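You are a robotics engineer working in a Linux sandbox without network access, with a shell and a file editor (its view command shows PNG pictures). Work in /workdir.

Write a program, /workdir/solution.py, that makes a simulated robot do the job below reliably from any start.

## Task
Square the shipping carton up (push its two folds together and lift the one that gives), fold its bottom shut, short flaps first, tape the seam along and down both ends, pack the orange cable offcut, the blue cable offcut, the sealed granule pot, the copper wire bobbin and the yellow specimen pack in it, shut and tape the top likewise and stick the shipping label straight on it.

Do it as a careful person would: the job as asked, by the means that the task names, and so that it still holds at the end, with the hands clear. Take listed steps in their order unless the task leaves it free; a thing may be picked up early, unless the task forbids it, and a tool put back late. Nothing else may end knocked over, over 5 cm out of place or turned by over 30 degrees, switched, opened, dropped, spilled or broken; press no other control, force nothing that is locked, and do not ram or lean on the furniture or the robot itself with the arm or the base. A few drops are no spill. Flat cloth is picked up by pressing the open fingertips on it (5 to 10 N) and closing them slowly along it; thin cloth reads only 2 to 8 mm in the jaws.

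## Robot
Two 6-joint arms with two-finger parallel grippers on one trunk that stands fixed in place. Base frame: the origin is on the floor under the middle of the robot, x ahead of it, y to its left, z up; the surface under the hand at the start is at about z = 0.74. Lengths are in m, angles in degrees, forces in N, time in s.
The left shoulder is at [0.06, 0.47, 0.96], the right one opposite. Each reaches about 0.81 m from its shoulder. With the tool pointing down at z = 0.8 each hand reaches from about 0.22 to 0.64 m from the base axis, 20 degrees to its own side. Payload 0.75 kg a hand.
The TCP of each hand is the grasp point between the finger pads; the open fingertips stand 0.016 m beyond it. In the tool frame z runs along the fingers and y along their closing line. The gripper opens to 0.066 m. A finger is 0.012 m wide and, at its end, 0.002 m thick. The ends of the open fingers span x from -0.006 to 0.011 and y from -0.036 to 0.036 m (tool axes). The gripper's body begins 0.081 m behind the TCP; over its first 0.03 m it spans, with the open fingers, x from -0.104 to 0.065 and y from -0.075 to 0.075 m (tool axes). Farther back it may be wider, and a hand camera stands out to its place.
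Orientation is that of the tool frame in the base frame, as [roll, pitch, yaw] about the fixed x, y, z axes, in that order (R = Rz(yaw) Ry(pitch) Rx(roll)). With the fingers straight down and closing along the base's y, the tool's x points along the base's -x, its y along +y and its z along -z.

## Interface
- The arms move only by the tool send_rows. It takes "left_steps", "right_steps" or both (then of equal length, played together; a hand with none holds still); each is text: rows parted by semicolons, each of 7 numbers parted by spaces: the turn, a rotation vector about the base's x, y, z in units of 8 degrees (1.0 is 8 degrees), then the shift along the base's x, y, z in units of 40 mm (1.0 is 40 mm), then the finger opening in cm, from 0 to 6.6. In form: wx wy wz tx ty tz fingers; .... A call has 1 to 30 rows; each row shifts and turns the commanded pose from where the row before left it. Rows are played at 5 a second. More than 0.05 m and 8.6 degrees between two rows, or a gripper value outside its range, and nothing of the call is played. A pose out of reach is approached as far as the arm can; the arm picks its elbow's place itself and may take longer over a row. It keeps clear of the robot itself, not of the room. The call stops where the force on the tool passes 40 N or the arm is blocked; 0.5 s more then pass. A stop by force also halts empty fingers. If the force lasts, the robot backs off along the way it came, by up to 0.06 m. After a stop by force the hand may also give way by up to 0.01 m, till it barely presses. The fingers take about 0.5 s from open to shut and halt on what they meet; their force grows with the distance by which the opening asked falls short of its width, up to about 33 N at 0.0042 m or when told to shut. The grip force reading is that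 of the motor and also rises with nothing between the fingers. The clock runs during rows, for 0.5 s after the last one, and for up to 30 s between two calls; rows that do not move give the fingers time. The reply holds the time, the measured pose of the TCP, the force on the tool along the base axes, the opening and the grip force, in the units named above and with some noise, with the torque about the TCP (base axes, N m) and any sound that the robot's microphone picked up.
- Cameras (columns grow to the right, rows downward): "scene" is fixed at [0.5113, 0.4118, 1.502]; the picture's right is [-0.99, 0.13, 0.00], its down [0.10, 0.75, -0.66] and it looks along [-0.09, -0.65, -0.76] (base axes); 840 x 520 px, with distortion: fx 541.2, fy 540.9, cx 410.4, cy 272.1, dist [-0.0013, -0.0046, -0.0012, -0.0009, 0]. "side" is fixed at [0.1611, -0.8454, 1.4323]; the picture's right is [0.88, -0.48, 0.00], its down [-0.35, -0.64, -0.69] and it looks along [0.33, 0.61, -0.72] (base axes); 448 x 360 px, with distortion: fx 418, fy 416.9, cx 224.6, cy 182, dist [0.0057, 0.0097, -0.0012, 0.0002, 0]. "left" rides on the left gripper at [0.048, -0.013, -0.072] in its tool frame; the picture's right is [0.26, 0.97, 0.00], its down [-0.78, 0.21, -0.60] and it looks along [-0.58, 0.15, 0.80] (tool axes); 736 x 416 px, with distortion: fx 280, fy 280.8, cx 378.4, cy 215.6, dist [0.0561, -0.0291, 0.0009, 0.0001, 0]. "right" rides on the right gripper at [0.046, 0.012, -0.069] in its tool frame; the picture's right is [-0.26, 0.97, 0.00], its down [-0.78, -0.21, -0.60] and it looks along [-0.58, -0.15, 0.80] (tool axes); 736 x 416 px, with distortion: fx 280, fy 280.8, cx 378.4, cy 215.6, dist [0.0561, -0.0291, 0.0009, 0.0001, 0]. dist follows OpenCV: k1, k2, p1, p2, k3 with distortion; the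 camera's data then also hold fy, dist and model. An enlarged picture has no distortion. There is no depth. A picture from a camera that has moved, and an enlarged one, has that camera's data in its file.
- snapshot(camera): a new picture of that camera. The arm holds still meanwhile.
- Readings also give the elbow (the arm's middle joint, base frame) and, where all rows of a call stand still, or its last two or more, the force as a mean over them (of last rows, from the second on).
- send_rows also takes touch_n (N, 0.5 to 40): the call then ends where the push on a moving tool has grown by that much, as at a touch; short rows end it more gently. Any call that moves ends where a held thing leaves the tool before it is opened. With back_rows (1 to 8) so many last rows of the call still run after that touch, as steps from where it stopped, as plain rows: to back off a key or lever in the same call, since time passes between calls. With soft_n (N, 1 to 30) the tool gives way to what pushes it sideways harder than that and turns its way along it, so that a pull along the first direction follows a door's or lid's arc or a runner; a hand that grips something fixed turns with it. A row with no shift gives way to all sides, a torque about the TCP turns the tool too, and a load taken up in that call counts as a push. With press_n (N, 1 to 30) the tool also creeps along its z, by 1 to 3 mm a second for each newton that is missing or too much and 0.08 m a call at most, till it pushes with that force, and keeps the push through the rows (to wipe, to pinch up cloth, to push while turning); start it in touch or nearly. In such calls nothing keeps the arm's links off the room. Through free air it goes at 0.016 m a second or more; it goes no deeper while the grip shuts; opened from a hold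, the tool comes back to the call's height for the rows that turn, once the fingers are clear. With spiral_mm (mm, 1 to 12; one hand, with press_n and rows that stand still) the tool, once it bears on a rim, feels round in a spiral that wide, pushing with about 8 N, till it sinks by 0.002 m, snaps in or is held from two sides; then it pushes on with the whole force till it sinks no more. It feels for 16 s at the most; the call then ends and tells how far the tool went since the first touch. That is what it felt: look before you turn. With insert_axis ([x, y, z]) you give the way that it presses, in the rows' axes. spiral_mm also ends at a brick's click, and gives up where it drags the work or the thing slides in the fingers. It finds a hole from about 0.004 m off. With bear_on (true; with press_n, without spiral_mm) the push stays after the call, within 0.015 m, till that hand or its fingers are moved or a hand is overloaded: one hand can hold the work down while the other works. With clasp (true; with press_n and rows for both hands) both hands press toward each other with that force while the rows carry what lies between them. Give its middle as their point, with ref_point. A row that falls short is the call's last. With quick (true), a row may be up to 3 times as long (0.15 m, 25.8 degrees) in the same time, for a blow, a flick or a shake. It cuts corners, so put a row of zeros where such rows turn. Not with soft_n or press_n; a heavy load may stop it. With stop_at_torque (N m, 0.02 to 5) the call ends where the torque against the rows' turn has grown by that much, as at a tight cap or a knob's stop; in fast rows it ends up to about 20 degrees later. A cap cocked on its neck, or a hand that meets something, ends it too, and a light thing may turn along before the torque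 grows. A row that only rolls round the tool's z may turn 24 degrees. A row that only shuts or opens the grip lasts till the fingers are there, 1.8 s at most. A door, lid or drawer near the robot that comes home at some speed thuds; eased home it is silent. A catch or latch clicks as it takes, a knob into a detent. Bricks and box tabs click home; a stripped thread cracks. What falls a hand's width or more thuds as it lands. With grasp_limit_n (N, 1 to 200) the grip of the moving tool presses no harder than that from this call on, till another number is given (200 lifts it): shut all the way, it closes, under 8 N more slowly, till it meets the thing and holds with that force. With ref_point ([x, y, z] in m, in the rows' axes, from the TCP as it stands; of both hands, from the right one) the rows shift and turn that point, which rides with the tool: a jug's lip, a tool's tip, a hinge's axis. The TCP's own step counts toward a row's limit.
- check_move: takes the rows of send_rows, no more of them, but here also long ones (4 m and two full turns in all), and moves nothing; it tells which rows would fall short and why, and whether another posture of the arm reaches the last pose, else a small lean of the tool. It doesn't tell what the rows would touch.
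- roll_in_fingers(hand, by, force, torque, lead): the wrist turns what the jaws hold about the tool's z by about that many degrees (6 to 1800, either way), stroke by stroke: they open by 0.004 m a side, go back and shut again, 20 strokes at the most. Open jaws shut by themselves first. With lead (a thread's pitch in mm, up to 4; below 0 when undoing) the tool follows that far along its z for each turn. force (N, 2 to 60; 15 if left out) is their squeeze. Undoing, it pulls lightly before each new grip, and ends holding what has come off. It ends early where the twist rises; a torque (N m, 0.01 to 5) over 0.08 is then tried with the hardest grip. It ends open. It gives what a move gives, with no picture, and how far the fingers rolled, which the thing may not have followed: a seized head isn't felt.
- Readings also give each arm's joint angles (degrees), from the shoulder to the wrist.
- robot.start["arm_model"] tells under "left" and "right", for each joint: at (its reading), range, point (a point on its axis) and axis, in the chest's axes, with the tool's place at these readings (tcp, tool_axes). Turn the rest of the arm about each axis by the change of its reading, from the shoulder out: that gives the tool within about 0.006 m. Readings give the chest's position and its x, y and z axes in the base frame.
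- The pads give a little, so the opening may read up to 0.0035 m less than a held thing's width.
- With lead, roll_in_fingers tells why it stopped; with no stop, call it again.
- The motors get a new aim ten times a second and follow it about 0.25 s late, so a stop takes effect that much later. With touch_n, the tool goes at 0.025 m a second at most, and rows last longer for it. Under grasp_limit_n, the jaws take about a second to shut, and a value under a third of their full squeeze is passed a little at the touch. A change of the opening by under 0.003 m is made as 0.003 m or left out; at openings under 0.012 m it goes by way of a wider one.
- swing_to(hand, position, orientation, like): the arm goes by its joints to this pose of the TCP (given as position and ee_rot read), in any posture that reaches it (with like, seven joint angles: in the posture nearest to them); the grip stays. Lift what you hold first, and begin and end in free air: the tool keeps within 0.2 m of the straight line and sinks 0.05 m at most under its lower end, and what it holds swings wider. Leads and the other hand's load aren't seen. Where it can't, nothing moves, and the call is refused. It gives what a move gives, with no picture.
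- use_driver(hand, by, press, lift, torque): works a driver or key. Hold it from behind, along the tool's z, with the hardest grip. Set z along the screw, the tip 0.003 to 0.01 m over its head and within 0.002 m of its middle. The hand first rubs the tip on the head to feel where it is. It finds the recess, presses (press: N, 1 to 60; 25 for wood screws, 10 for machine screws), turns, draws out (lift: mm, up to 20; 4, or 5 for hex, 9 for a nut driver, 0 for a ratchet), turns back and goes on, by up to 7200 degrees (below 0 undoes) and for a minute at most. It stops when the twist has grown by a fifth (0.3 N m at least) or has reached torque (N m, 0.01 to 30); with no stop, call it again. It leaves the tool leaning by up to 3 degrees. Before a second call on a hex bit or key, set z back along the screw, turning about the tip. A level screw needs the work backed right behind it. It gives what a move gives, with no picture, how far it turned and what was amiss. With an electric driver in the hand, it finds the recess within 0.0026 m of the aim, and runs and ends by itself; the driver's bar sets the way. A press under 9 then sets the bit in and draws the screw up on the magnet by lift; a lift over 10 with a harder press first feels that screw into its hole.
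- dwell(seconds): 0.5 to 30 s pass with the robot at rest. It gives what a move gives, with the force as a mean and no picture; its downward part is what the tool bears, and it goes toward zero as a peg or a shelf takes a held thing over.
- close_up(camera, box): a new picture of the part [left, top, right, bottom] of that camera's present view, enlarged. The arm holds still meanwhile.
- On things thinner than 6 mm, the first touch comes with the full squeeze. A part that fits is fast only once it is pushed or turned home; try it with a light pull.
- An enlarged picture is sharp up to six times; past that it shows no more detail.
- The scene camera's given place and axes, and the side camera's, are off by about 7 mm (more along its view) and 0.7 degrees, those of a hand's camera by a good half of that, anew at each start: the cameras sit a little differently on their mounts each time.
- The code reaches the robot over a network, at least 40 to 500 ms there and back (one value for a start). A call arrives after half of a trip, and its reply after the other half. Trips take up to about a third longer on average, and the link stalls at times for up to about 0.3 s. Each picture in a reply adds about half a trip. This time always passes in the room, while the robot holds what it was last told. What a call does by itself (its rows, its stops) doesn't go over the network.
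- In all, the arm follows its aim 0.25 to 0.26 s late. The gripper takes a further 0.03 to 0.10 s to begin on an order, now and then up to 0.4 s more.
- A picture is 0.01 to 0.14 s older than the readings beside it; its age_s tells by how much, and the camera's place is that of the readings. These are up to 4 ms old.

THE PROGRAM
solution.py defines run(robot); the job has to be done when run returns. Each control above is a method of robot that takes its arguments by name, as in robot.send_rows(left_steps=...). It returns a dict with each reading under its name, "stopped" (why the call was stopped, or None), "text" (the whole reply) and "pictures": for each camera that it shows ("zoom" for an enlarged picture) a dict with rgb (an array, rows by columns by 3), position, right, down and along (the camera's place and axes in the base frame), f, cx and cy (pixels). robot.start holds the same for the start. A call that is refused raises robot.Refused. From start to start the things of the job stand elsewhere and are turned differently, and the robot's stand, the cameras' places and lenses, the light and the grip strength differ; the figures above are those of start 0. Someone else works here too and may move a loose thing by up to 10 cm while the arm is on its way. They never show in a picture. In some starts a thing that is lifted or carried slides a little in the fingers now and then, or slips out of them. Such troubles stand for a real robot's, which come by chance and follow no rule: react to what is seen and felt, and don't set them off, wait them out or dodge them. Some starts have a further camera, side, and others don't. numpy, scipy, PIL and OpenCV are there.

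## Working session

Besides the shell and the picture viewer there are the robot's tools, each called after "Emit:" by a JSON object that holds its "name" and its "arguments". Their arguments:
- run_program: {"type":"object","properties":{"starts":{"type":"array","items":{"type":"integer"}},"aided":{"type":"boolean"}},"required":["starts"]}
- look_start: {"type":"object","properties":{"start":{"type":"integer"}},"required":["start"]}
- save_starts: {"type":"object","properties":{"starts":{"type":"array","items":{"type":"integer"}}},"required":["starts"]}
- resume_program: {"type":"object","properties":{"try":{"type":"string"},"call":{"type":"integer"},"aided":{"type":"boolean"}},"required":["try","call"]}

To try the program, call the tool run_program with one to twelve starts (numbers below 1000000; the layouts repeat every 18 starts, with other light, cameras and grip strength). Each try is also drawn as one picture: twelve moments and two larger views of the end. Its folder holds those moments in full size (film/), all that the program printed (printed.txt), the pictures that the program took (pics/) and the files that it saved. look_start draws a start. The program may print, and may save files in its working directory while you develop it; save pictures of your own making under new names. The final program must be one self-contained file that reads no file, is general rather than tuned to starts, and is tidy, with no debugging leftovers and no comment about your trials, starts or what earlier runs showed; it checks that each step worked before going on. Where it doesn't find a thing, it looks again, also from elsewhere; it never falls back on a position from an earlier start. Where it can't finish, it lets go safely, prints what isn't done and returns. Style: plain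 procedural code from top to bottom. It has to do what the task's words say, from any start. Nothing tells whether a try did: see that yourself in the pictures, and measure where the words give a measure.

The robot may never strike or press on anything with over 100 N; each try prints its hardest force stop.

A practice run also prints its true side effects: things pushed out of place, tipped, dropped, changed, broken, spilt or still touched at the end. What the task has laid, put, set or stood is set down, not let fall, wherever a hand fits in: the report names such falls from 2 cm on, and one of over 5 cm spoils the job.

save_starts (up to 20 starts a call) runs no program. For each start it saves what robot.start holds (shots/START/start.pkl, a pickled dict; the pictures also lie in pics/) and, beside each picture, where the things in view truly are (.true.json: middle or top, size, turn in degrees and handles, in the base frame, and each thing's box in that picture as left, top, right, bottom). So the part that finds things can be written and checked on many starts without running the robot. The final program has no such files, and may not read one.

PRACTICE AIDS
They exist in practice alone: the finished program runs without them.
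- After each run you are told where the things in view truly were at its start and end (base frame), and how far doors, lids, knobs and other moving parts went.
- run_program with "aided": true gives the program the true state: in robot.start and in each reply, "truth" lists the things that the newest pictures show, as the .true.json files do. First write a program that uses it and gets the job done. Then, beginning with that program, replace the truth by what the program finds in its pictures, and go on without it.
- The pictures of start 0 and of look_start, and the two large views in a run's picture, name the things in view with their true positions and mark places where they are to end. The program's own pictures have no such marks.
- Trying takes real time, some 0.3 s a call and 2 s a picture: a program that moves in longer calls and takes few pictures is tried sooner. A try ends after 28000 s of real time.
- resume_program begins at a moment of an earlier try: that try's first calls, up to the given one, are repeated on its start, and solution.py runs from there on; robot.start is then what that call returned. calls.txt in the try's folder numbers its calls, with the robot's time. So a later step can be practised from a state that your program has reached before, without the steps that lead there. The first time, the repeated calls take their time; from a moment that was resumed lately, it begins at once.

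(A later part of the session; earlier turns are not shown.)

```bash
cd /workdir && cat src/j_tape.py src/z_run.py src/i_flaps.py
```

```text
# ---------------------------------------------------------------- the tape gun

GUN_GRIP, GUN_TILT = 0.052, 25  # where on its handle it is taken, and at what tilt
GUN_SWINGS = (47, 38, 28, 57)  # how far it may swing down in the fingers when it is lifted
SWINGING_GRIP = 15  # a grip so light that it swings as far as it can, which keeps the wrist bent all along the seam
FIRST_LEAN, LAST_LEAN = 61, -67  # of the gun on the two end walls


def gun_in_hand(x):
    """The gun's origin and axes in the tool frame, from how far it has swung and twisted, and slid along its three axes."""
    G = rot(Z, 180) @ rot(Y, x[0]) @ DOWN @ rot(Z, x[1])
    return A([0.002, 0, -0.009]) - G @ (A([GUN_GRIP - 0.004, 0, 0]) + x[2:5]), G


def note_gun(x):
    S["gun"] = A(x, float)
    origin, G = gun_in_hand(S["gun"])
    S["load"]["right"] = origin + np.concatenate([filled(part, 0.025) for part in (HANDLE, ROLL, NOSE)]) @ G.T


def roller_at(p, forward, lean):
    """The waypoint that puts the gun's roller at p, its nose leaning that far from straight down toward the way it goes."""
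    origin, G = gun_in_hand(S["gun"])
    nose, roll = forward * sin(lean) - Z * cos(lean), -forward * cos(lean) - Z * sin(lean)
    R = np.stack([nose, roll, np.cross(nose, roll)], 1) @ G.T
    return p - R @ (origin + G @ ROLLER), R


def gun_grip(place, tilt):
    """The pose that grips the lying gun; a little askew where the wrist would else be at the end of its roll."""
    p = at_height(frame(*place)(X * GUN_GRIP), TABLE + 0.021)
    return p, max((tool(place[2] + turn, tilt, 180) for turn in (0, 3, -3, 6, -6, 9, -9)), key=lambda R: min(0.004, leeway("right", p, R)))


def take_gun():
    for _ in range(4):
        was = S["at"][GUN]
        if not seek(GUN, [look_from("right", *vantage("right", S["clouds"][GUN], was[2], 70))]):
            search(GUN)
        p, R = gun_grip(S["at"][GUN], GUN_TILT)
        travel(right=(p - 0.05 * R[:, 2], R, 0.045))
        settle(right=(p - 0.05 * R[:, 2], R))
        if not touch("right", 0.05 * R[:, 2], 12):
            grip("right", 0, hold=6, grasp_limit_n=SWINGING_GRIP)
            move("right", shifted("right", Z * 0.1, R @ rot(Y, 10)), step=0.006, turn=1)
            move("right", shifted("right", Z * 0.08), step=0.012, hold=2)
            grip("right", 0, grasp_limit_n=200)
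            if 0.015 < opening("right") < 0.027:
                del S["clouds"][GUN]
                return note_gun([GUN_SWINGS[0], 0, 0, 0, 0])
        let_go("right", 0.045)
    raise Failed("the tape gun could not be taken")


def put_gun_back():
    """Nose first, so that it swings level in the fingers as it comes down."""
    place = S.setdefault("gun home", S["at"][GUN])
    p, R = gun_grip(place, np.clip(S["gun"][0] - 3, 20, 33))
    travel(right=(p + Z * 0.1, R))
    move("right", (p + Z * 0.002,), step=0.006, hold=2)
    let_go("right", 0.045)
    note(GUN, place)


def see_gun():
    """Hold the gun over the seam and measure, looking along the seam, how it hangs in the fingers."""
    centre, az, e, _ = carton_axes()
    travel(right=roller_at(at_height(centre, carton_top() + 0.1) + e * 0.03, -e, 0))

    def shape(x):
        (p, R), (origin, G) = pose("right"), gun_in_hand(x)
        return [("tape", [p + (origin + part @ G.T) @ R.T for part in (ROLL, BAND)])]

    whole = pose("right")[0] + S["load"]["right"] @ pose("right")[1].T
    for turn, slope in ((0, 15), (15, 30), (-15, 25)):
        view = look_from("left", *vantage("left", whole, az + turn, slope))
        fits = [fit([view], shape, (swing, 0, 0, 0, 0), (8, 0.7, 0.006, 0.002, 0.008), (30, 20, 12, 8, 5, 3)) for swing in GUN_SWINGS]
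        x, _, agree = max(fits, key=lambda tried: tried[2][0, 0])
        if agree[0, 0] > max(14, 0.25 * agree[0, 1]):
            return note_gun(x)
    raise Failed("the tape gun was not seen in the hand")


def tape_seam():
    """Run the tape up the far end, along the seam and down the near end, while the left hand holds the flaps and the carton."""
    centre, az, e, n = carton_axes()
    top, wall = at_height(centre, carton_top()), HALF_LENGTH + ROLLER_RADIUS

    def roller(along, up, lean, press=0, aside=0):
        """A waypoint for the roller; press is in newtons, downward."""
        p = top + e * along + Z * up + n * aside
        return roller_at(p - press * give("right", p) * (1.3 * Z + 0.3 * n), -e, lean)

    def roll(*points, step=0.004, aside=0):
        move("right", *(roller(*point, aside=aside) for point in points), step=step, turn=3, hold=1)

    def holding(along, press):
        return top + e * along - Z * (0.002 + press * give("left", top + e * along))

    def hold_down(R, gap):
        travel(left=tip_at(top + Z * 0.075, R, gap))
        move("left", tip_at(holding(0, 15), R), step=0.006, hold=1)

    def tape_wall(side, lean, ups, asides):
        """Push the roller on an end wall, deeper and farther aside until the tape is heard to unroll, and roll it through these heights."""
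        for aside, depth in product(asides, (-0.004, 0.008, 0.013, 0.018, 0.023)):
            S["heard"] = ""
            roll((side * (wall - depth), ups[0], lean), step=0.003, aside=aside)
            if "rip" in S["heard"]:
                break
        roll(*((side * (wall - max(depth, 0.004) - 0.005), up, lean) for up in ups[1:]), step=0.003, aside=aside)

    travel(right=roller(wall + 0.02, -0.04, FIRST_LEAN))
    settle(right=roller(wall + 0.02, -0.04, FIRST_LEAN))
    hold_down(tool(az, 48), OPEN)
    tape_wall(1, FIRST_LEAN, (-0.038, -0.042, 0.02), (0, -0.011, 0.011))
    move("left", tip_at(holding(-0.07, 11), tool(az, 48)), step=0.008)
    roll((wall, 0.04, 50), (0.104, 0.035, 0), step=0.008)
    settle(right=roller(0.104, 0.035, 0))
    roll((0.104, ROLLER_RADIUS, 0, 14))
    roll((0.04, ROLLER_RADIUS, 0, 14))
    move("left", shifted("left", Z * 0.07), shifted("left", Z * 0.1 + n * 0.16))
    roll((-0.04, ROLLER_RADIUS, 0, 14), (-0.118, ROLLER_RADIUS, -5, 14))
    roll((-0.125, 0.03, -10), (-wall - 0.014, 0.015, LAST_LEAN), step=0.008)
    hold_down(tool(-90, 48), 0)
    roll((-wall - 0.014, -0.016, LAST_LEAN))
    tape_wall(-1, LAST_LEAN, (-0.016, -0.045), (0.005, 0.016, -0.006))
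    roll((-wall - 0.03, -0.04, -50), (-wall - 0.04, 0.08, -25), step=0.008)
    move("left", shifted("left", Z * 0.07), shifted("left", Z * 0.1 + n * 0.16))
    note_carton(np.r_[S["box"][:4], 90, 90, 90, 90])


def shows_tape(hand, *lines):
    """Look from a hand's end of the carton whether tape, which is of a stronger colour than the card beside it, lies all along these lines."""
    _, az, _, n = carton_axes()
    view, shares = look_from(hand, *vantage(hand, np.concatenate(lines), az + 180 * (hand == "right"), 35)), []
    for line in lines:
        pixels = project(view, line + np.multiply.outer((0, 0.05, -0.05), n)[:, None])
        middle, *beside = sample(np.float32(view["strength"]), pixels)
        shares.append(np.mean((middle > np.median(beside) + 0.15) | ~in_sight(view, pixels)[0]))
    return min(shares) > 0.9


def is_taped():
    centre, _, e, _ = carton_axes()
    top = at_height(centre, carton_top() - 0.004)
    return all(shows_tape(hand, np.linspace(top, top + out * 0.112, 12), top + out * HALF_LENGTH - np.outer(np.linspace(0.014, 0.034, 5), Z))
               for hand, out in (("left", -e), ("right", e)))


def is_taped_below():
    centre, _, e, _ = carton_axes()
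    return any(shows_tape(hand, centre + out * HALF_LENGTH + np.outer(TABLE + np.linspace(0.018, 0.034, 5), Z)) for hand, out in (("left", -e), ("right", e)))


def tape_up():
    for _ in range(3):
        slide_to(work_place(), 0.04)
        take_gun()
        see_gun()
        tape_seam()
        put_gun_back()
        see_carton(loose=20)
        if is_taped():
            return
    raise Failed("the tape does not lie all along the seam and down both ends")


# ---------------------------------------------------------------- the job

def square_up():
    for _ in range(3):
        goal = squaring_place()
        clear_table(max(0.03, goal[1] + FOLD + 0.14))
        drag_flat(goal)
        if open_flat():
            return
    raise Failed("the carton would not open")


def turn_bottom_up():
    stand_bottom_up()
    carry_to(work_place())


def pack_all():
    for name in ITEMS:
        pack(name)


def shut_top():
    carry_to(work_place())
    shut_flaps()


def label_carton():
    stick_label()
    check_label()


def clear_hands():
    """Put down what a hand still holds, and take both hands away."""
    if "right" in S["load"] and GUN not in S["clouds"]:
        put_gun_back()
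    for hand, name in product(HANDS, on_table()):
        if hand in S["load"] and name not in S["clouds"]:
            spot = next(free_spots(name, S["at"][name][:2], (-0.45, S["side"] - 0.03))(), S["at"][name])
            set_down(hand, name, spot, S["aim"][hand][1])
    for hand in HANDS:
        travel(**{hand: REST[hand]})


def run(robot):
    begin(robot)
    steps = [("find the things", survey), ("square the carton up", square_up), ("turn it bottom up", turn_bottom_up),
             ("fold its bottom shut", shut_flaps), ("tape its bottom", tape_up), ("stand it upright", stand_upright),
             ("pack the five things", pack_all), ("fold its top shut", shut_top), ("tape its top", tape_up), ("label it", label_carton)]
    for done, (_, step) in enumerate(steps):
        try:
            step()
        except (Failed, robot.Refused) as trouble:
            print("Stopped, since %s. Not done: %s." % (trouble, ", ".join(what for what, _ in steps[done:])))
            break
    else:
        print("The carton is packed, taped and labelled.")
    try:
        clear_hands()
    except robot.Refused as trouble:
        print("The hands could not be taken away: %s" % trouble)


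# ---------------------------------------------------------------- the flaps

def carton_top():
    return MIDDLE[S["stance"]] + HALF_HEIGHT + 0.003


def bend_pair(out, hinge, facing, angles, seconds):
    """Bend two opposite flaps at once, hold them so that the creases take it, and ease them back. False if they jam on the way.

    The right hand takes the flap that lies toward out. Hinge is the hinges' distance from the middle and their depth below the top;
    facing gives a hand's orientation at a fold angle; angles are those to begin at, to bend to and to come back to."""
    middle, ways = at_height(S["box"], carton_top() - hinge[1]), {"left": -out, "right": out}
    first, last, back = angles

    def on_flaps(t):
        return {h: tip_at(middle + way * hinge[0] + rot(np.cross(way, Z), t) @ (0.064 * Z + 0.004 * way), facing(h, t), 0) for h, way in ways.items()}

    def bend(a, b):
        return together([on_flaps(t) for t in np.linspace(a, b, int(abs(b - a) / 6) + 2)])

    if travel(**{h: (p + Z * 0.05, R, gap) for h, (p, R, gap) in on_flaps(first).items()}):
        return False
    together([on_flaps(first)], step=0.015)
    for a, b in zip(*[np.linspace(first, last, 9)[k:] for k in (0, 1)]):
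        jammed = bend(a, b) or sum((pose(h)[0] - S["aim"][h][0]) @ way for h, way in ways.items()) > 0.042
        if jammed:
            break
    else:
        wait(seconds)
    bend(b, first if jammed else back)
    go(**{h: [shifted(h, way * 0.02), shifted(h, way * 0.03 + Z * 0.08)] for h, way in ways.items()})
    return not jammed


def fold_short_flaps():
    """They spring back by two fifths, so they are bent far into the carton; the long flaps would jam on them else."""
    _, az, e, _ = carton_axes()

    def facing(hand, t):
        return tool(az, np.interp(t, (90, 140), (36, 23))) if hand == "left" else tool(az + 180, 18)

    bend_pair(e, (0.12, 0.006), facing, (min(S["box"][4:6]) - 22, 147, 70), 30)
    note_carton(np.r_[S["box"][:4], 88, 88, S["box"][6:]])
    see_carton()
    return min(S["box"][4:6]) > 70


def fold_long_flaps():
    _, az, _, n = carton_axes()

    def facing(hand, _):
        return tool(az - 38, 48) if hand == "left" else tool(az + 127, 40)

    folded = bend_pair(-n, (0.0865, 0.002), facing, (min(S["box"][6:]) - 28, 98, 35), 5)
    note_carton(np.r_[S["box"][:6], [53 if folded else 8] * 2])
    see_carton()
    return min(S["box"][6:]) > 40


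def shut_flaps():
    for _ in range(4):
        slide_to(work_place(), 0.04)
        if fold_short_flaps() and fold_long_flaps():
            return
    raise Failed("the flaps could not be folded shut")
```

```bash
cd /workdir && cat src/dev.py; cat dev/t_sq.py; cat dev/t_reach.py; nproc
```

```text
# ================================================================ DEV ONLY
import glob, pickle, copy, time, traceback
np.set_printoptions(precision=4, suppress=True, linewidth=200)
_log=open('log.txt','w'); _tr=open('trace.txt','w'); _hist={}; _n=[0]
import sys
def print(*a):
    _log.write(' '.join(str(x) for x in a)+'\n'); _log.flush()
def _key(): r=S['reply']; return (r['time_s'],tuple(r['left_position']),tuple(r['right_position']))
class _R:
    def __init__(s,r): s._r=r; s.start=r.start; s.Refused=r.Refused
    def __getattr__(s,n):
        f=getattr(s._r,n)
        def g(**k):
            r=f(**k); m=re.search(r'heard: .*',r.get('text','')); _n[0]+=1
            if m and not re.fullmatch(r'heard: (rip,? ?)*',m.group(0).strip()): print("    ~",_n[0],m.group(0)[7:90].strip())
            elif m: _tr.write('   rip x%d\n'%m.group(0).count('rip'))
            return r
        return g
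def init(robot):
    begin(_R(robot))
    if robot.start['time_s']>0:
        best=(9,None,None); k=_key()
        for f in sorted(glob.glob('/workdir/runs/*/state2.pkl')):
            for kk,v in pickle.load(open(f,'rb')).items():
                d=abs(kk[0]-k[0])*0.001+np.abs(A(kk[1])-k[1]).max()+np.abs(A(kk[2])-k[2]).max()
                if d<=best[0]: best=(d,f,v)
        S.update(best[2])
        S.setdefault('packed',[])
        print('resumed',best[1][14:-11],'%.4f'%best[0],S.get('stage'))
def mark(tag=''):
    S['reply']=S['robot'].dwell(seconds=0.5); S['stage']=tag
    _hist[_key()]=copy.deepcopy({k:v for k,v in S.items() if k not in('robot','reply')}); pickle.dump(_hist,open('state2.pkl','wb')); print('MARK',tag,'call',_n[0],'t=',S['reply']['time_s'])
def f3(v,k=1000): return ' '.join('%d'%round(x*k) for x in v)
def show(tag,hs=HANDS,q=False):
    r=S['reply']
    print(' ',tag,*[f"{h[0]}({f3(fingertips(h))}) e({f3(pose(h)[0]-S['aim'][h][0])}) F({f3(r[h+'_contact_force'],1)})"+(f" q({f3(np.delete(r[h+'_joint angles'],2),1)})" if q else '') for h in ([hs] if isinstance(hs,str) else hs)])
_go=go
def go(**kw):
    why=_go(**kw); fr=sys._getframe(1); ch=[]
    while fr and len(ch)<3 and fr.f_code.co_name not in('stages','run'):
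        if fr.f_code.co_name not in('g','move','together','<lambda>','<listcomp>','<genexpr>'): ch.append('%s:%d'%(fr.f_code.co_name,fr.f_lineno))
        fr=fr.f_back
    r=S['reply']; _tr.write('%d t%d %s '%(_n[0],r['time_s'],'<'.join(ch))+' '.join(f"{h[0]}({f3(fingertips(h))}) e({f3(pose(h)[0]-S['aim'][h][0])}) F({f3(r[h+'_contact_force'],1)}) g{opening(h)*1e3:.1f}" for h in HANDS if kw.get(h))+(' STOP '+why[:70] if why else '')+'\n'); _tr.flush()
    if why and 'changed by as much' not in why: print('  STOP',_n[0],ch[:2],why.replace('the force on the tool','F').replace(' hand out of reach, approached as far as the arm can','').replace(' (1 is at the shoulder)','')[:90])
    return why
def truth(name):
    for t in S['reply'].get('truth',[]):
        if t['name']==name: return t
def snap(cam='scene'):
    S['reply']={**S['reply'],**S['robot'].snapshot(camera=cam)}; return S['reply']['pictures'][cam]
def carton(tag=''):
    o={}
    for t in S['reply'].get('truth',[]):
        n=t['name'].replace('shipping carton','').strip()
        if 'carton' in t['name'] and 'now' in t:
            k=''.join(w[0] for w in n.split()); v=t['now']
            if k=='bw': v=180-v
            if k[1]=='w': k='W'
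            o[k[:2]]='%s=%.0f'%(k[:2],v)
        elif t['name']=='shipping carton': o['A']="C(%s) yaw%d"%(f3(t['centre']),t['yaw'])
        elif n=='inside top' and t['centre'][2]>0.84: o['B']='M(%s)'%f3(t['centre'])
    print('   T',tag,' '.join(o[k] for k in sorted(o,key=lambda k:k[::-1]) if not o[k].endswith(('=0','=-0','=1','=-1'))))
def wall():
    for t in S['reply'].get('truth',[]):
        if t['name'].endswith(('left wall','right wall')): return t['now']
        if t['name'].endswith('back wall'): return 180-t['now']
def cframe():
    if truth('shipping carton') is None: snap('scene')
    if truth('shipping carton') is None: snap('side')
    t=truth('shipping carton'); c=A(t['centre']); c[2]=TABLE; a=t['yaw']; return c,a,heading(a),heading(a+90)
def zoomat(cam,P,half):
    if cam in HANDS or 'cam'+cam not in S: pic=snap(cam); S['cam'+cam]={**{k:A(v) for k,v in pic.items() if k!='rgb'},'rgb_h':pic['rgb'].shape[0],'rgb_w':pic['rgb'].shape[1]}
    p=S['cam'+cam]; d=A(P)-p['position']; z=d@p['along']; c=A([p['f']*(d@p['right'])/z+p['cx'],p['f']*(d@p['down'])/z+p['cy']]); r=half*p['f']/np.linalg.norm(d)
    S['reply']={**S['reply'],**S['robot'].close_up(camera=cam,box=[int(b) for b in(max(0,c[0]-r*1.6),max(0,c[1]-r),min(p['rgb_w']-1,c[0]+r*1.6),min(p['rgb_h']-1,c[1]+r))])}
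def chk(h,w,tag=''):
    q,D=joints_for(h,w[0],w[1]); print('  ik',tag,h[0],'D=%.3f'%D,f3(q,1),'' if reaches(h,w[0],w[1]) else 'NO')

_looks=[]; _look=look; S_TRUTH={}
def look(camera):
    r=S['robot'].snapshot(camera=camera); v=view_of(camera,r['pictures'][camera])
    for t in r.get('truth',[]): S_TRUTH[t['name']]=t
    S['reply']={**S['reply'],'truth':r.get('truth',[])}
    _looks.append(dict(camera=camera,at=np.round(v['given'][0],4),reply={k:x for k,x in S['reply'].items() if k not in('pictures','text')},tag=S.get('tag',''),error=dict(S['error']),grey=dict(S['grey']),extra=copy.deepcopy({k:S[k] for k in('box','gun','flat') if k in S})))
    pickle.dump(_looks,open('looks.pkl','wb')); return v

_fit=fit; _fits=[]
def fit(*a,**k):
    r=_fit(*a,**k); _fits.append(r); del _fits[:-12]; return r
def agreed(x):
    for r in _fits[::-1]:
        if len(r[0])>=len(x) and np.allclose(r[0][:len(x)],x): return '%d/%d'%tuple(r[2].sum(0))
def wrapf(name,after=None):
    f=globals()[name]
    def g(*a,**k):
        S['tag']=name if name!='survey' else 'survey'; t=time.process_time(); r=f(*a,**k)
        if after: after(a,r)
        return r
    globals()[name]=g
def _box(a,r): print('  BOX',_n[0],S['stance'],f3(S['box'][:2]),f3(S['box'][2:],1),agreed(S['box'])); carton()
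def _flat(a,r):
    t=S_TRUTH.get('shipping carton'); print('  FLAT',f3(S['at']['flat'][:2]),'%.1f'%S['at']['flat'][2],'true',f3((A(t['centre'])+0.085*heading(t['yaw']))[:2]) if t else '',t and t['yaw'])
def _surv(a,r): print('  edge %.3f'%S['edge'],'leaflet',S['at'].get('leaflet'))
wrapf('sees_carton',lambda a,r:_box(a,r) if r else print('  NOT SEEN',_n[0],S['stance'])); wrapf('see_flat',_flat); wrapf('survey',_surv); wrapf('search',lambda a,r:print('  searched',a[0]))
wrapf('take',lambda a,r:print('  [%d] take'%_n[0],a[0],a[1][:10],r,'tilt %d'%np.degrees(np.arccos(min(1,-a[2][2,2]))),'gap %.1f'%(opening(a[0])*1e3)))
wrapf('set_down',lambda a,r:print('  set',a[0],f3(a[2][:2]),'%d'%a[2][2],r)); wrapf('move_item')
wrapf('touch',lambda a,r:r and print('    touched',a[0],f3(fingertips(a[0])),'F',f3(S['reply'][a[0]+'_contact_force'],1)))
wrapf('see_gun',lambda a,r:print('  GUN',_n[0],f3(S['gun'][:2],1),f3(S['gun'][2:]),agreed(S['gun']),'grip',S['reply']['right_grip_force']))
wrapf('shows_tape',lambda a,r:r or print('  NO TAPE',_n[0],a[0]))
wrapf('take_label',lambda a,r:print('  HELD',_n[0],r[0],f3(r[1][:2]),f3(r[1][2:],1),agreed(r[1])))
wrapf('put_in',lambda a,r:r or print('  NOT IN',_n[0],a[0]))
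wrapf('draw_near',lambda a,r:print('  drew',_n[0],a[0],a[1]))
wrapf('bend_pair',lambda a,r:r or print('  JAM',_n[0]))
def stages(robot,steps):
    init(robot); names=[n for n,_ in steps]; first=names.index(S['stage'])+1 if S.get('stage') in names else 0
    for n,f in steps[first:]:
        try: f()
        except Failed as e: print('FAILED',n,_n[0],e); snap('scene'); return
        except Exception: print('CRASH',traceback.format_exc()[-700:]); return
        mark(n)
exec(open('dev/vt.py').read())
RUNS=['093_start54','099_start73','099_start74','093_start57','099_start58','099_start77','093_start60','099_start79','099_start80','093_start63','099_start64','099_start65','099_start66','099_start67','099_start86','093_start69','099_start70','093_start71']
def state(run,stage):
    for k,v in pickle.load(open(glob.glob('runs/'+run+'/state2.pkl')[0],'rb')).items():
        if v['stage']==stage: S.clear(); S.update(v); return True
def f3(v,k=1000): return ' '.join('%d'%round(x*k) for x in v)
if __name__=='__main__':
  new=at_folds
  def old(flat, clear, z):
    middle, reach = at_height(flat, z), heading(flat[2]) * (FOLD + clear)
    return {"left": knife(middle - reach, flat[2], 33, 0), "right": knife(middle + reach, flat[2] + 180, 35, 0.013)}
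  for run in RUNS:
    state(run,'survey'); out=[]
    for at_folds in (old,new):
        g=squaring_place(); cloud=obstacles('flat',*ITEMS); P=at_folds(g,0.015,TABLE+0.02); Q=at_folds(g,0.015,TABLE)
        out.append('%s %d  '%(f3(g[:2]),g[2])+' '.join('%s lee %d room %d/%d'%(h[0],leeway(h,*P[h][:2])*1e3,room(*P[h],cloud)*1e3,room(*Q[h],cloud)*1e3) for h in HANDS))
    print(run,' | '.join(out))
exec(open('dev/vt.py').read())
reset()
def path(box,stance,swing):
    S['box']=np.r_[box,0,90,90,50,50]; S['stance']=stance; S['gun']=A([swing,0,0,0,0.])
    centre, az, e, n = carton_axes()
    top, wall = at_height(centre, carton_top()), HALF_LENGTH + ROLLER_RADIUS
    def roller(along, up, lean, press=0):
        p = top + e * along + Z * up
        return roller_at(p - press * give("right", p) * (1.3 * Z + 0.3 * n), -e, lean)
    pts=[(wall+.02,-.04,FIRST_LEAN),(wall-.02,-.046,FIRST_LEAN),(wall,.04,50),(.104,.012,0,14),(-.04,.012,0,14),(-.118,.012,-5,14),(-.125,.03,-10),(-wall-.014,.015,LAST_LEAN),(-wall+.02,-.055,LAST_LEAN),(-wall-.03,-.045,-50),(-wall-.04,.08,-25)]
    return [roller(*p) for p in pts]
for stance in('bottom up','upright'):
  for x in(.35,.385):
    for swing in(25,35,42,48,54):
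        P=path([x,-.17,-47],stance,swing)
        print(stance,x,swing,[int(leeway('right',*p)*1000) for p in P])
P=path([.385,-.17,-47],'upright',42)
for p in P: print(joints_for('right',*p))
2
```

```bash
cd /workdir && time python3 dev/t_sq2.py; ls runs | tail -30; ls runs/099_start64 runs/099_start64/film; cat dev/vt.py
```

```text
099_start64 [  0.33  -0.5  -17.07] [0.43 0.14 5.12] 0.178
   33 340 -180 -84.0 8 127 -3 -2 24 56
   33 340 -220 -84.0 8 127 4 -4 23 56
   33 360 -220 -84.0 26 147 -2 -4 10 56
   24 340 -200 -90.0 33 127 4 1 10 56
   24 340 -200 -84.0 8 127 3 -2 25 56
   24 340 -180 -84.0 8 127 1 -2 24 56
093_start63 [  0.34  -0.66 -13.03] [  0.53  -0.01 -26.59] 0.202
   33 320 -280 -90.0 13 83 18 20 43 48
   33 340 -300 -90.0 15 103 18 10 25 44
   33 360 -280 -84.0 9 123 18 13 31 42
   24 320 -280 -90.0 13 83 18 20 43 48
   24 340 -300 -90.0 15 103 18 10 25 44
   24 360 -280 -84.0 9 123 18 13 31 42
099_start66 [ 0.41 -0.51 -0.49] [ 0.47  0.17 -7.15] 0.206
   33 320 -280 -90.0 13 79 18 24 18 53
   33 320 -260 -90.0 13 79 18 23 18 57
   33 320 -240 -90.0 13 79 18 22 18 61
   24 320 -280 -90.0 13 79 18 24 18 53
   24 320 -260 -90.0 13 79 18 23 18 57
   24 320 -240 -90.0 13 79 18 22 18 61
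099_start67 [  0.31  -0.66 -10.82] [  0.48   0.   -14.97] 0.182
   33 340 -300 -84.0 4 123 6 1 25 36
   33 320 -300 -90.0 11 103 0 12 25 42
   33 340 -340 -90.0 26 123 2 0 25 34
   24 320 -300 -90.0 11 103 5 12 25 42
   24 340 -300 -90.0 7 123 2 12 25 42
   24 360 -320 -90.0 6 143 4 2 15 38
093_start58
093_start60
093_start63
093_start64
093_start65
093_start66
093_start67
093_start69
093_start70
093_start71
097_start57
098_start70
099_start58
099_start64
099_start65
099_start66
099_start67
099_start70
099_start73
099_start74
099_start77
099_start79
099_start80
099_start86
100_start64
101_start64
102_start64
103_start64
104_start64
105_start64
runs/099_start64:
calls.txt
film
film.png
log.txt
looks.pkl
pics
printed.txt
solution.py
state2.pkl
trace.txt

runs/099_start64/film:
00_0s.png
01_18s.png
02_39s.png
03_77s.png
04_96s.png
05_114s.png
06_141s.png
07_194s.png
08_239s.png
09_319s.png
10_392s.png
11_422s.png
# offline test bench for the vision code
import sys,pickle,glob,os,json,time; sys.path.insert(0,'/workdir')
import lib
for _f in sorted(glob.glob('/workdir/src/[a-y]_*.py')): exec(compile(open(_f).read(),_f,'exec'))
np.set_printoptions(precision=2,suppress=True,linewidth=200)
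def reset(): S.clear(); S.update(error={h:np.zeros(15) for h in HANDS},grey={},fingers={},eye={},at={},clouds={},load={},packed=[])
def img(v): return np.clip(v['rgb']*160,0,255).astype(np.uint8)[:,:,::-1].copy()
def draw(v,shape,im=None,col=(0,255,0)):
    im=img(v) if im is None else im
    for colour,parts in shape:
        c=project(v,np.concatenate(parts)); i,j,t,p,n=outline(v,c,[len(q) for q in parts],2.5)
        for q in p: cv2.circle(im,tuple(np.int32(q*16)),16,col,-1,cv2.LINE_AA,4)
    return im
def topview(v,x0,x1,y0,y1,z,res):
    g=np.stack(np.meshgrid(np.arange(y1,y0,-res),np.arange(x1,x0,-res)),-1)[...,::-1]; P=np.concatenate([g,np.full(g.shape[:2]+(1,),z)],-1)
    return cv2.remap(img(v),np.float32(project(v,P)),None,cv2.INTER_CUBIC)
def load44(s):
    reset(); d=f'/workdir/runs/044_start{s}'; T=[t for t in pickle.load(open(d+'/truth.pkl','rb')) if t['name']=='shipping carton'][0]; V=[]
    for f,(h,r,cam,sl) in zip([f for f in sorted(glob.glob(d+'/pics/*[t].png')) if '/000' not in f],pickle.load(open(d+'/rec.pkl','rb'))):
        S['reply']=r; V.append(view_of(h,lib.loadpic(f)))
    return V,T
def loadrun(d,tags=None):
    """views of a run, with the calibration they had (or the last one)"""
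    reset(); d=sorted(glob.glob('/workdir/runs/'+d+'*'))[0]; L=pickle.load(open(d+'/looks.pkl','rb')); V=[]
    fs=sorted([f for f in glob.glob(d+'/pics/*.png') if '/000' not in f and 'zoom' not in f],key=lambda s:int(os.path.basename(s).split('_')[0]))
    js=[(f,json.load(open(f[:-4]+'.json'))['position']) for f in fs]
    for l in L:
        k=[i for i,(f,p) in enumerate(js) if f.endswith(l['camera']+'.png') and np.abs(A(p)-l['at']).max()<2e-4]
        if not k: continue
        f=js.pop(k[0])[0]; S['reply']=l['reply']; S['grey'].update(l['grey']); S['error']=l['error']
        if tags and not any(t in l['tag'] for t in tags): continue
        v=view_of(l['camera'],lib.loadpic(f)); v.update(tag=l['tag'],truth={t['name']:t for t in l['reply'].get('truth',[])},extra=l['extra'],file=f,reply=l['reply']); V.append(v)
    for h in HANDS:
        s=[v['bright'] for v in V if v['camera']==h and v['tag']=='survey']
        if s and 'finger_mask' in globals(): S['fingers'][h]=finger_mask([v for v in V if v['camera']==h and v['tag']=='survey'])
    return V
real	0m10.376s
user	0m10.381s
sys	0m0.098s
```

```bash
cd /workdir && cat src/g_carton.py src/e_survey.py
```

```text
# ---------------------------------------------------------------- the carton

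HALF_LENGTH, HALF_WIDTH, HALF_HEIGHT, FLAP = 0.1235, 0.0885, 0.0505, 0.085
MIDDLE = {"lying": TABLE + HALF_WIDTH, "bottom up": TABLE + 0.136, "upright": TABLE + 0.0555}
# S["box"] holds x, y, the azimuth of its length, how far its walls are out of square, and how far its upper flaps are folded in:
# the short ones ahead and behind, the long ones on the left and on the right


def carton_parts(box, stance):
    """The corners of the carton's body and of its flaps."""
    x, y, az, skew = box[:4]
    along, across = X * HALF_LENGTH, heading(90 + skew) * HALF_WIDTH
    parts = [A([a * along + b * across + c * Z * HALF_HEIGHT for a, b, c in product((1, -1), repeat=3)])]
    for up, angles in ((Z, box[4:]), (-Z, [0] * 4 * (stance != "upright"))):
        for (out, side), angle in zip(((along, across), (-along, across), (across, along), (-across, along)), angles):
            tip = FLAP * (up * cos(angle) - unit(out) * sin(angle))
            parts.append(A([out + up * (HALF_HEIGHT + 0.002 * sin(angle)) + k * tip + j * (side - 0.003 * unit(side)) for k in (0, 1) for j in (1, -1)]))
    return [frame(x, y, az, MIDDLE[stance])(part @ rot(X, 90 * (stance == "lying")).T) for part in parts]


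def note_carton(box, stance=None):
    S["box"], S["stance"] = A(box, float), stance or S["stance"]
    body, *flaps = carton_parts(S["box"], S["stance"])
    faces = [body[[0, 1, 2, 3]], body[[4, 5, 6, 7]], body[[0, 1, 4, 5]], body[[2, 3, 6, 7]], *flaps]
    S["clouds"]["carton"] = np.concatenate([np.linspace(np.linspace(a, b, 16), np.linspace(c, d, 16), 16).reshape(-1, 3) for a, b, c, d in faces])
    S["clouds"].pop("flat", None)


def carton_axes():
    """The carton's middle on the floor, its azimuth, and the directions along it and across it."""
    x, y, az = S["box"][:3]
    return A([x, y, 0]), az, heading(az), heading(az + 90)


def best_fit(views, shape, guess, spread):
    """Fit a shape near a guess and, unless its outline agrees well, from other places up to 0.1 m off. None if none agrees."""
    best = (0.55, None)
    for dx, dy in sorted(product((0, 0.07, -0.07), repeat=2), key=np.linalg.norm):
        x, _, agree = fit(views, shape, guess + np.r_[dx, dy, np.zeros(len(guess) - 2)], spread, (36, 24, 16, 10, 6, 4, 3))
        best = max(best, (agree[:, 0].sum() / max(60, agree[:, 1].sum()), x), key=lambda tried: tried[0])
        if best[0] > 0.75:
            break
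    return best[1]


def sees_carton(hands=HANDS, loose=15):
    """Look at the carton and note its pose and how its flaps stand; they may be as many degrees from their noted angles as loose says."""
    def shape(x):
        """Its seeming size is fitted too, since the cameras' distance is not known exactly."""
        middle = at_height(x, MIDDLE[S["stance"]])
        return [("card", [middle + (part - middle) * x[8] for part in carton_parts(x[:8], S["stance"])])]

    spread = [0.03, 0.03, 10, 0.3 if S["stance"] == "upright" else 6, *[loose] * 4, 0.015]
    for turn, slope in ((0, 50), (25, 60), (-25, 40)):
        travel(**{h: vantage(h, S["clouds"]["carton"], {"left": -75, "right": 80}[h] + turn, slope) for h in hands})
        box = best_fit([look(h) for h in hands], shape, np.r_[S["box"], 0.98], spread)
        if box is not None:
            note_carton(box[:8])
            return True
    return False


def see_carton(hands=HANDS, loose=15):
    if not sees_carton(hands, loose):
        raise Failed("the carton was not found")


def see_flat():
    for turn, slope in ((0, 62), (25, 50), (-25, 70)):
        views = [look_from("right", *vantage("right", S["clouds"]["flat"], 20 + turn, slope))]
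        flat = best_fit(views, flat_shape, S["at"]["flat"], (0.03, 0.03, 10))
        if flat is not None:
            return note("flat", flat)
    raise Failed("the flat carton was not found")


# ---------------------------------------------------------------- holding it between both hands

STEEP_TILT, LOW_TILT, SPLAY = 40, 80, 30
OFF_MIDDLE = 0.023  # how far from the middle of its walls' height the carton is clasped to be turned over
SQUEEZE, CLASP_GAP = 0.006, 0.042  # how far into its wall each hand is sent at first, and how far its fingers are apart
LIGHT, FIRM = 0.01, 0.018  # how far the two hands together are to stay behind their aims, to slide the carton and to lift it
CLASP_FORCE = 15  # but they push no harder than this


def clasp_on(point, az, tilt, spin, clear=-SQUEEZE):
    """Waypoints that put the open fingertips of both hands at the carton's end walls, on either side of a point."""
    poses = {}
    for hand, inward, R in (("left", heading(az), tool(az, tilt, -spin)), ("right", -heading(az), tool(az + 180, max(tilt, LOW_TILT), spin))):
        poses[hand] = tip_at(point - inward * (HALF_LENGTH + clear), R, CLASP_GAP)
    return poses


def together(poses, **options):
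    """Play a list of waypoints for both hands."""
    return go(**{h: [both[h] for both in poses] for h in HANDS}, **options)


def carry(keys, firmness):
    """Clasp the carton at the first of some poses, each given as for clasp_on, carry it through the others and let go."""
    if travel(**clasp_on(*keys[0], 0.022)):
        raise Failed("the hands could not get to the carton's ends")
    settle(**clasp_on(*keys[0], 0.022))
    squeeze = SQUEEZE
    together([clasp_on(*keys[0])], step=0.005, hold=1)
    legs = [np.linspace(a, b, int(np.abs((b - a) / [0.012, 0.012, 0.012, 3, 4, 6]).max()) + 2)[1:] for a, b in zip(*[[np.r_[key] for key in keys[k:]] for k in (0, 1)])]
    path = np.concatenate([[np.r_[keys[0]]] * 2, *legs])
    for way in np.split(path, [1, 2, 3, *range(5, len(path) - 1, 6)]):
        lag = sum(sign * (S["aim"][h][0] - pose(h)[0]) @ heading(way[0][3]) for h, sign in zip(HANDS, (1, -1)))
        push = S["reply"]["right_contact_force"] @ heading(way[0][3])
        squeeze = np.clip(squeeze + min((firmness - lag) / 2.5, (CLASP_FORCE - push) / 5000), 0.002, firmness)
        for h in HANDS:
            straighten(h)
        if together([clasp_on(k[:3], *k[3:], -squeeze) for k in way]):
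            drop = min(fingertips(h)[2] for h in HANDS) - keys[-1][0][2]
            go(**{h: [shifted(h, -Z * drop)] for h in HANDS}, step=0.008)
            break
    apart_by = unit(at_height(fingertips("left") - fingertips("right"), 0)) * (squeeze + 0.025)
    go(left=[shifted("left", apart_by)], right=[shifted("right", -apart_by)], step=0.006)
    for h in HANDS:
        rebase(h)


# ---------------------------------------------------------------- the survey

LOOKOUTS = {
    "right": [((0.25, -0.33, 1.12), (0, 0, 0)), ((0.4, -0.25, 1), (-60, 40, 180)), ((0.3, -0.15, 1), (75, 40, 90)),
              ((0.4, -0.2, 1), (150, 30, -90)), ((0.3, -0.45, 1), (60, 50, 180)), ((0.36, -0.6, 1.1), (0, 0, 0))],
    "left": [((0.4, 0.24, 1.08), (0, 0, 0)), ((0.4, 0.05, 1), (-120, 20, -90)), ((0.4, 0.2, 1), (-135, 50, 0)),
             ((0.35, 0.1, 1), (-30, 50, 180)), ((0.25, 0.05, 1.1), (15, 20, 180)), ((0.25, 0.15, 1.1), (0, 0, 0))]}
FLAT = block((-0.2055, 0.2055), (-0.1365, 0.1365), (0, 0.013))


def note(name, place):
    """Keep a thing's place, and the points that it fills."""
    if name == GUN:
        parts = [part + Z * (GUN_HEIGHT - TABLE) for part in (HANDLE, ROLL, NOSE)]
    elif name == "leaflet":
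        parts = [block((k, k + 0.001), (-0.21, 0.21), (k * 1.43, k * 1.43 + 0.001)) for k in np.arange(0, 0.19, 0.01)]
    else:
        parts = [item_corners(name)] if name in ITEMS else [FLAT] if name == "flat" else [FEEDER, block((-0.057, -0.026), (-0.04, 0.04), (0.07, 0.075))]
    S["at"][name] = A(place)
    S["clouds"][name] = np.concatenate([filled(frame(*place)(part)) for part in parts])


def seek(name, views, near=None):
    """Find a thing in these views, within 0.14 m of a place if one is given, and note where it is."""
    if name in ITEMS:
        ranges = [(v - 0.2, v + 0.2) for v in near[:2]] if near is not None else ((S["edge"] - 0.05, 0.74), (-0.45, S["side"] + 0.05))
        place = find_item(views, name, *ranges)
    else:
        place = {GUN: find_gun, "label": find_label}[name](views)
    if place is not None:
        note(name, place)
    return place is not None


def search(name):
    """Look for a thing from one place after another until it is found."""
    spots = [("right", (0.4, -0.6)), ("right", (0.5, -0.45)), ("right", (0.45, -0.75))] if name == GUN else [
        ("left", (0.42, 0.12)), ("left", (0.42, 0.35)), ("left", (0.58, 0.05)), ("left", (0.58, 0.28)), ("right", (0.42, -0.1)), ("right", (0.42, -0.4))]
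    for slope, (hand, spot) in product((65, 50), spots):
        travel(**{h: REST[h] for h in HANDS if h != hand})
        if seek(name, [look_from(hand, *vantage(hand, around(spot, 0.15), slope=slope))]):
            return
    raise Failed("the %s was not found" % name)


def survey():
    """Calibrate both arms on the flat carton, and find all things."""
    S["clouds"]["platform"] = filled(PLATFORM, 0.02)
    for lift in (0, 0.02, 0.04):
        views = []
        travel(**REST)
        for hand, lookouts in LOOKOUTS.items():
            views += [look_from(hand, p + Z * lift, tool(*angles)) for p, angles in lookouts]
            travel(**{hand: REST[hand]})
        rough = find_flat(views)
        if rough is not None:
            flat, errors, agree = calibrate(views, rough)
            if all(sum(good > max(30, 0.75 * seen) for good, seen in half) >= 3 for half in np.split(agree, 2)):
                break
    else:
        raise Failed("the flat carton was not found")
    S["error"] = errors
    by_hand = {h: [view for view in views if view["camera"] == h] for h in HANDS}
    for h in HANDS:
        rebase(h)
        view = by_hand[h][0]
        (p, R), (place, axes) = view["read"], view["given"]
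        S["eye"][h] = dict(camera=h, K=view["K"], size=view["size"], open=True, read=None, given=((place - p) @ R, R.T @ axes))
        S["fingers"][h] = finger_mask(by_hand[h])
    note("flat", flat)
    S["edge"], S["side"], leaflet = find_table(views)
    if leaflet is not None:
        note("leaflet", leaflet)
    for name in [name for name in (GUN, "label", *ITEMS) if not seek(name, by_hand["right"][::5] if name == GUN else by_hand["left"])]:
        search(name)
```

View /workdir/runs/099_start64/film/05_114s.png

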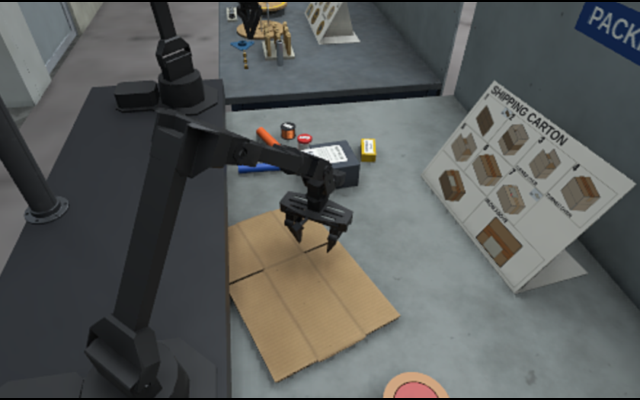

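```bash
cd /workdir && cat src/f_items.py; head -30 src/c_things.py
```

```text
# ---------------------------------------------------------------- moving the items

TIPS_ABOVE_FOOT = {ORANGE: 0.003, BLUE: 0.003, POT: 0.018, BOBBIN: 0.012, PACK: 0.009}
ANY_TILT = range(-40, 41, 10)


def item_gap(name):
    return min(OPEN, ITEMS[name][2] + 0.016)


def hold_on(name, place, R):
    """The TCP pose that holds an item at its place with this orientation."""
    tips = TIPS_ABOVE_FOOT[name] + item_gap(name) / 2 * abs(R[2, 1]) + 0.008 * abs(R[2, 0])
    middle = at_height(place, TABLE + max(tips + 0.008, ITEMS[name][3] / 2))
    return tip_at(middle + R[:, 2] * (TABLE + tips - middle[2]) / R[2, 2], R)[:2]


def usable(hand, name, p, R, cloud):
    return reaches(hand, p, R) and reaches(hand, p - 0.07 * R[:, 2], R) and room(p, R, item_gap(name), cloud) > 0.005


def holds(hand, name, place, cloud, tilts=ANY_TILT):
    """The orientations in which a hand can take an item at a place, the most upright first."""
    _, length, width, _ = ITEMS[name]
    out = azimuth(at_height(place, 0) - SHOULDER[hand])
    azimuths = out + np.arange(0, 360, 20) if length == width else (place[2], place[2] + 180)
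    leans = (0, -10, 10, -20, 20) if "cable" in name else (0, -8, 8) if name == PACK else (0,)
    ways = sorted(product(azimuths, tilts, leans), key=lambda w: abs(w[1]) + 1.5 * abs(w[2]) + abs(wrap(w[0] - out)) / 20)
    for az, tilt, lean in ways:
        R = rot(heading(az), lean) @ tool(az, tilt)
        if usable(hand, name, *hold_on(name, place, R), cloud):
            yield R


def plan_move(hand, name, spots):
    """An orientation to take an item in, and the first of the spots (x, y, azimuth) where it can be set down from that hold."""
    place, cloud = S["at"][name], obstacles(name)
    for R in islice(holds(hand, name, place, cloud), 30):
        for spot in spots():
            if usable(hand, name, *hold_on(name, spot, rot(Z, spot[2] - place[2]) @ R), cloud):
                return R, spot
    return None, None


def has(hand, name):
    return abs(opening(hand) - ITEMS[name][2] + 0.002) < 0.008


def let_go(hand, gap=OPEN, away=None):
    """Open the fingers and draw them back, or some other way."""
    S["load"].pop(hand, None)
    grip(hand, gap)
    move(hand, shifted(hand, -0.05 * S["aim"][hand][1][:, 2] + 0.02 * Z if away is None else away), step=0.02)


def take(hand, name, R):
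    """Look at an item once more, grip it and lift it a little; true if it is in the fingers."""
    was = S["at"][name]
    eye = raised(hand, at_height(was, TABLE + 0.02) - 0.13 * R[:, 2] + 0.04 * R[:, 0], R, 0.89)
    if not seek(name, [look_from(hand, *eye)], was):
        search(name)
    now = S["at"][name]
    now[2] = was[2] if name in (POT, BOBBIN) else was[2] + wrap(now[2] - was[2], 180)
    p, R = hold_on(name, now, rot(Z, now[2] - was[2]) @ R)
    above = p - 0.045 * R[:, 2]
    if np.linalg.norm((now - was) * [1, 1, 0.001]) > 0.012 or travel(**{hand: (above, R, item_gap(name))}):
        return False
    settle(**{hand: (above, R)})
    touch(hand, p - above, 12)
    if pose(hand)[0][2] < p[2] + 0.008:
        grip(hand, 0)
        p, R = pose(hand)
        if has(hand, name) and not move(hand, shifted(hand, Z * 0.03), step=0.012) and has(hand, name):
            S["load"][hand] = (S["clouds"].pop(name) - p) @ R
            S["held"] = (at_height(now, TABLE + ITEMS[name][3] / 2) - p) @ R
            return True
    let_go(hand, item_gap(name))
    return False


def holding_at(name, spot, R, floor):
    """The TCP position at which the held item stands on a spot."""
    return at_height(spot, floor + ITEMS[name][3] / 2) - R @ S["held"]


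def set_down(hand, name, spot, R):
    """Carry the item that the hand holds to a spot on the table and set it down there; true if it got there."""
    p = holding_at(name, spot, R, TABLE)
    if not travel(**{hand: (p + Z * 0.03, R)}) and has(hand, name):
        settle(**{hand: (p + Z * 0.03, R)})
        touch(hand, -Z * 0.033, 12)
    there = has(hand, name) and np.linalg.norm(pose(hand)[0] - p) < 0.018
    if has(hand, name) and not there:
        touch(hand, -Z * 0.25, 12)
    let_go(hand, item_gap(name))
    note(name, spot)
    return there


def move_item(hand, name, spots):
    """Move an item to one of the spots. False if this hand finds no way to."""
    for _ in range(7):
        R, spot = plan_move(hand, name, spots)
        if R is None:
            return False
        turn = spot[2] - S["at"][name][2]
        if take(hand, name, R):
            if set_down(hand, name, spot, rot(Z, turn) @ R):
                return True
            search(name)
    raise Failed("the %s could not be moved" % name)


def free_spots(name, wanted, y_range, also=lambda spot: True):
    """A function that lists the free places on the table for an item, nearest to the wanted one first."""
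    def spots():
        tree, az = cKDTree(obstacles(name)[:, :2]), S["at"][name][2]
        grid = plan_grid((S["edge"] + 0.03, 0.6), y_range, 0, 0.02).reshape(-1, 3)[:, :2]
        found, foot = 0, filled(item_corners(name) * [1, 1, 0], 0.02)
        for x, y in grid[np.argsort(np.linalg.norm(grid - wanted, axis=1))]:
            for turn in (0, 30, -30, 60, -60, 90, -90, 120, -120, 150, -150, 180):
                points = frame(x, y, az + turn)(foot)[:, :2]
                inside = (points.min(0) > (S["edge"] + 0.025, y_range[0])).all() and points[:, 1].max() < y_range[1]
                if inside and tree.query(points)[0].min() > 0.032 and also((x, y, az + turn)):
                    yield A([x, y, az + turn])
                    found += 1
            if found > 60:
                return
    return spots


def press_on(hand, name, gap, points):
    """The most upright orientation in which a hand's fingertips can press on a thing at all these points, or None."""
    cloud = obstacles(name)
    for tilt, turn in product(range(0, 56, 5), (0, -15, -30, 15)):
        R = tool(azimuth(points[0] - SHOULDER[hand]) + turn, tilt)
        if margin([(hand, tip_at(p, R, gap)) for p in points], cloud) > 0.01:
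            return R
    return None


def give(hand, p):
    """How far a hand's command has to lie below a surface at p for each newton of push."""
    return 0.005 * np.linalg.norm((p - SHOULDER[hand])[:2]) ** 2


def draw_near(hand, name):
    """Draw an item that a hand cannot grip toward its shoulder, under the fingertips."""
    top = at_height(S["at"][name], TABLE + ITEMS[name][3] + 0.004)
    ways = [0.07 * heading(azimuth(SHOULDER[hand] - top) + turn) for turn in (0, 20, -20, 40, -40, 70, -70)]
    way = max(ways, key=lambda d: min(0.02, *(apart(S["clouds"][name] + k * d, obstacles(name)) for k in (0.5, 1))))
    R = press_on(hand, name, 0.015, [top, top + way])
    if R is None or travel(**{hand: tip_at(top + Z * 0.025, R, 0.015)}):
        raise Failed("the %s is out of reach" % name)
    settle(**{hand: tip_at(top + Z * 0.025, R)})
    move(hand, *(tip_at(p - Z * 4 * give(hand, p), R) for p in (top, top + way)), step=0.006)
    move(hand, shifted(hand, Z * 0.06), step=0.02)
    note(name, S["at"][name] + way)


def hand_over(name, giver, taker, tilts=ANY_TILT):
    """Put an item where both hands reach it."""
    for _ in range(3):
        cloud = obstacles(name)
        spots = free_spots(name, (0.3, 0), (-0.1, 0.2), lambda spot: any(R is not None for R in holds(taker, name, spot, cloud, tilts)))
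        if move_item(giver, name, spots):
            return travel(**{giver: REST[giver]})
        draw_near(giver, name)
    raise Failed("the %s is out of reach" % name)


def on_table():
    return [name for name in ITEMS if name not in S["packed"]]


def check_items():
    """See whether the items still lie where they did."""
    views = [look_from("left", (0.27, y, 1.12), tool(0)) for y in (0.1, 0.24)]
    for name in [name for name in on_table() if not seek(name, views, S["at"][name])]:
        if not seek(name, [look_from("left", *vantage("left", around(S["at"][name], 0.1), slope=65))], S["at"][name]):
            search(name)


def clear_table(y_from):
    """Put the items that lie to the right of y_from, where the carton will be handled, farther left."""
    for _ in range(4):
        check_items()
        in_the_way = sorted((name for name in on_table() if (S["clouds"][name][:, :2] < (0.58, y_from)).all(1).any()), key=lambda name: -S["at"][name][1])
        if not in_the_way:
            return
        for name in in_the_way:
            if not move_item("left", name, free_spots(name, (0.38, 0.3), (y_from + 0.02, S["side"] - 0.03))):
                travel(left=REST["left"])
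                hand_over(name, "right", "left")
    raise Failed("there is no room for the carton")


# ---------------------------------------------------------------- calibration

ERROR_SPREAD = A([0.5, 0.5, 0.5, 2, 2, 2, 0.004, 0.004, 0.004, 0.002, 0.002, 0.006, 0.35, 0.35, 0.35])
FINGER_CORNERS = A([[0.0075, -0.033, 0.017], [0.0075, 0.033, 0.017]])


def flat_shape(x):
    place = frame(*x[:3])
    panels = ((-0.2025, -0.0375, 0.1325, 0.0075, 0.0135), (-0.0325, 0.2025, 0.1365, 0.0135, 0.0135), (0.0375, 0.2025, 0.132, 0.003, 0.008),
              (-0.2025, 0.0325, 0.1345, 0.002, 0.002), (-0.2055, 0.2055, 0.049, 0.005, 0.012))
    return [("card", [place([(a, -t, za), (a, t, za), (b, t, zb), (b, -t, zb)]) for a, b, t, za, zb in panels])]


def finger_corners(views):
    """Where the corners of the open fingertips lie in a hand's pictures; they are what stays dark in all of them."""
    bright, (p, R) = np.max([view["bright"] for view in views], 0), views[0]["read"]
    found = []
    for corner in FINGER_CORNERS:
        at, beyond = project(views[0], p + A([corner, corner + A([1, -20 * corner[1], 1]) / 1000]) @ R.T, np.zeros(15))
        left, top = np.int32(at) - 50
        patch = bright[top:top + 100, left:left + 100]
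        _, labels, stats, _ = cv2.connectedComponentsWithStats(np.uint8(patch < np.percentile(patch, [5, 70]).mean()))
        pixels = np.argwhere(labels == 1 + np.argmax(stats[1:, 4]))[:, ::-1] + [left, top]
        found.append(pixels[np.argmax(pixels @ (beyond - at))])
    return A(found)


def finger_mask(views):
```

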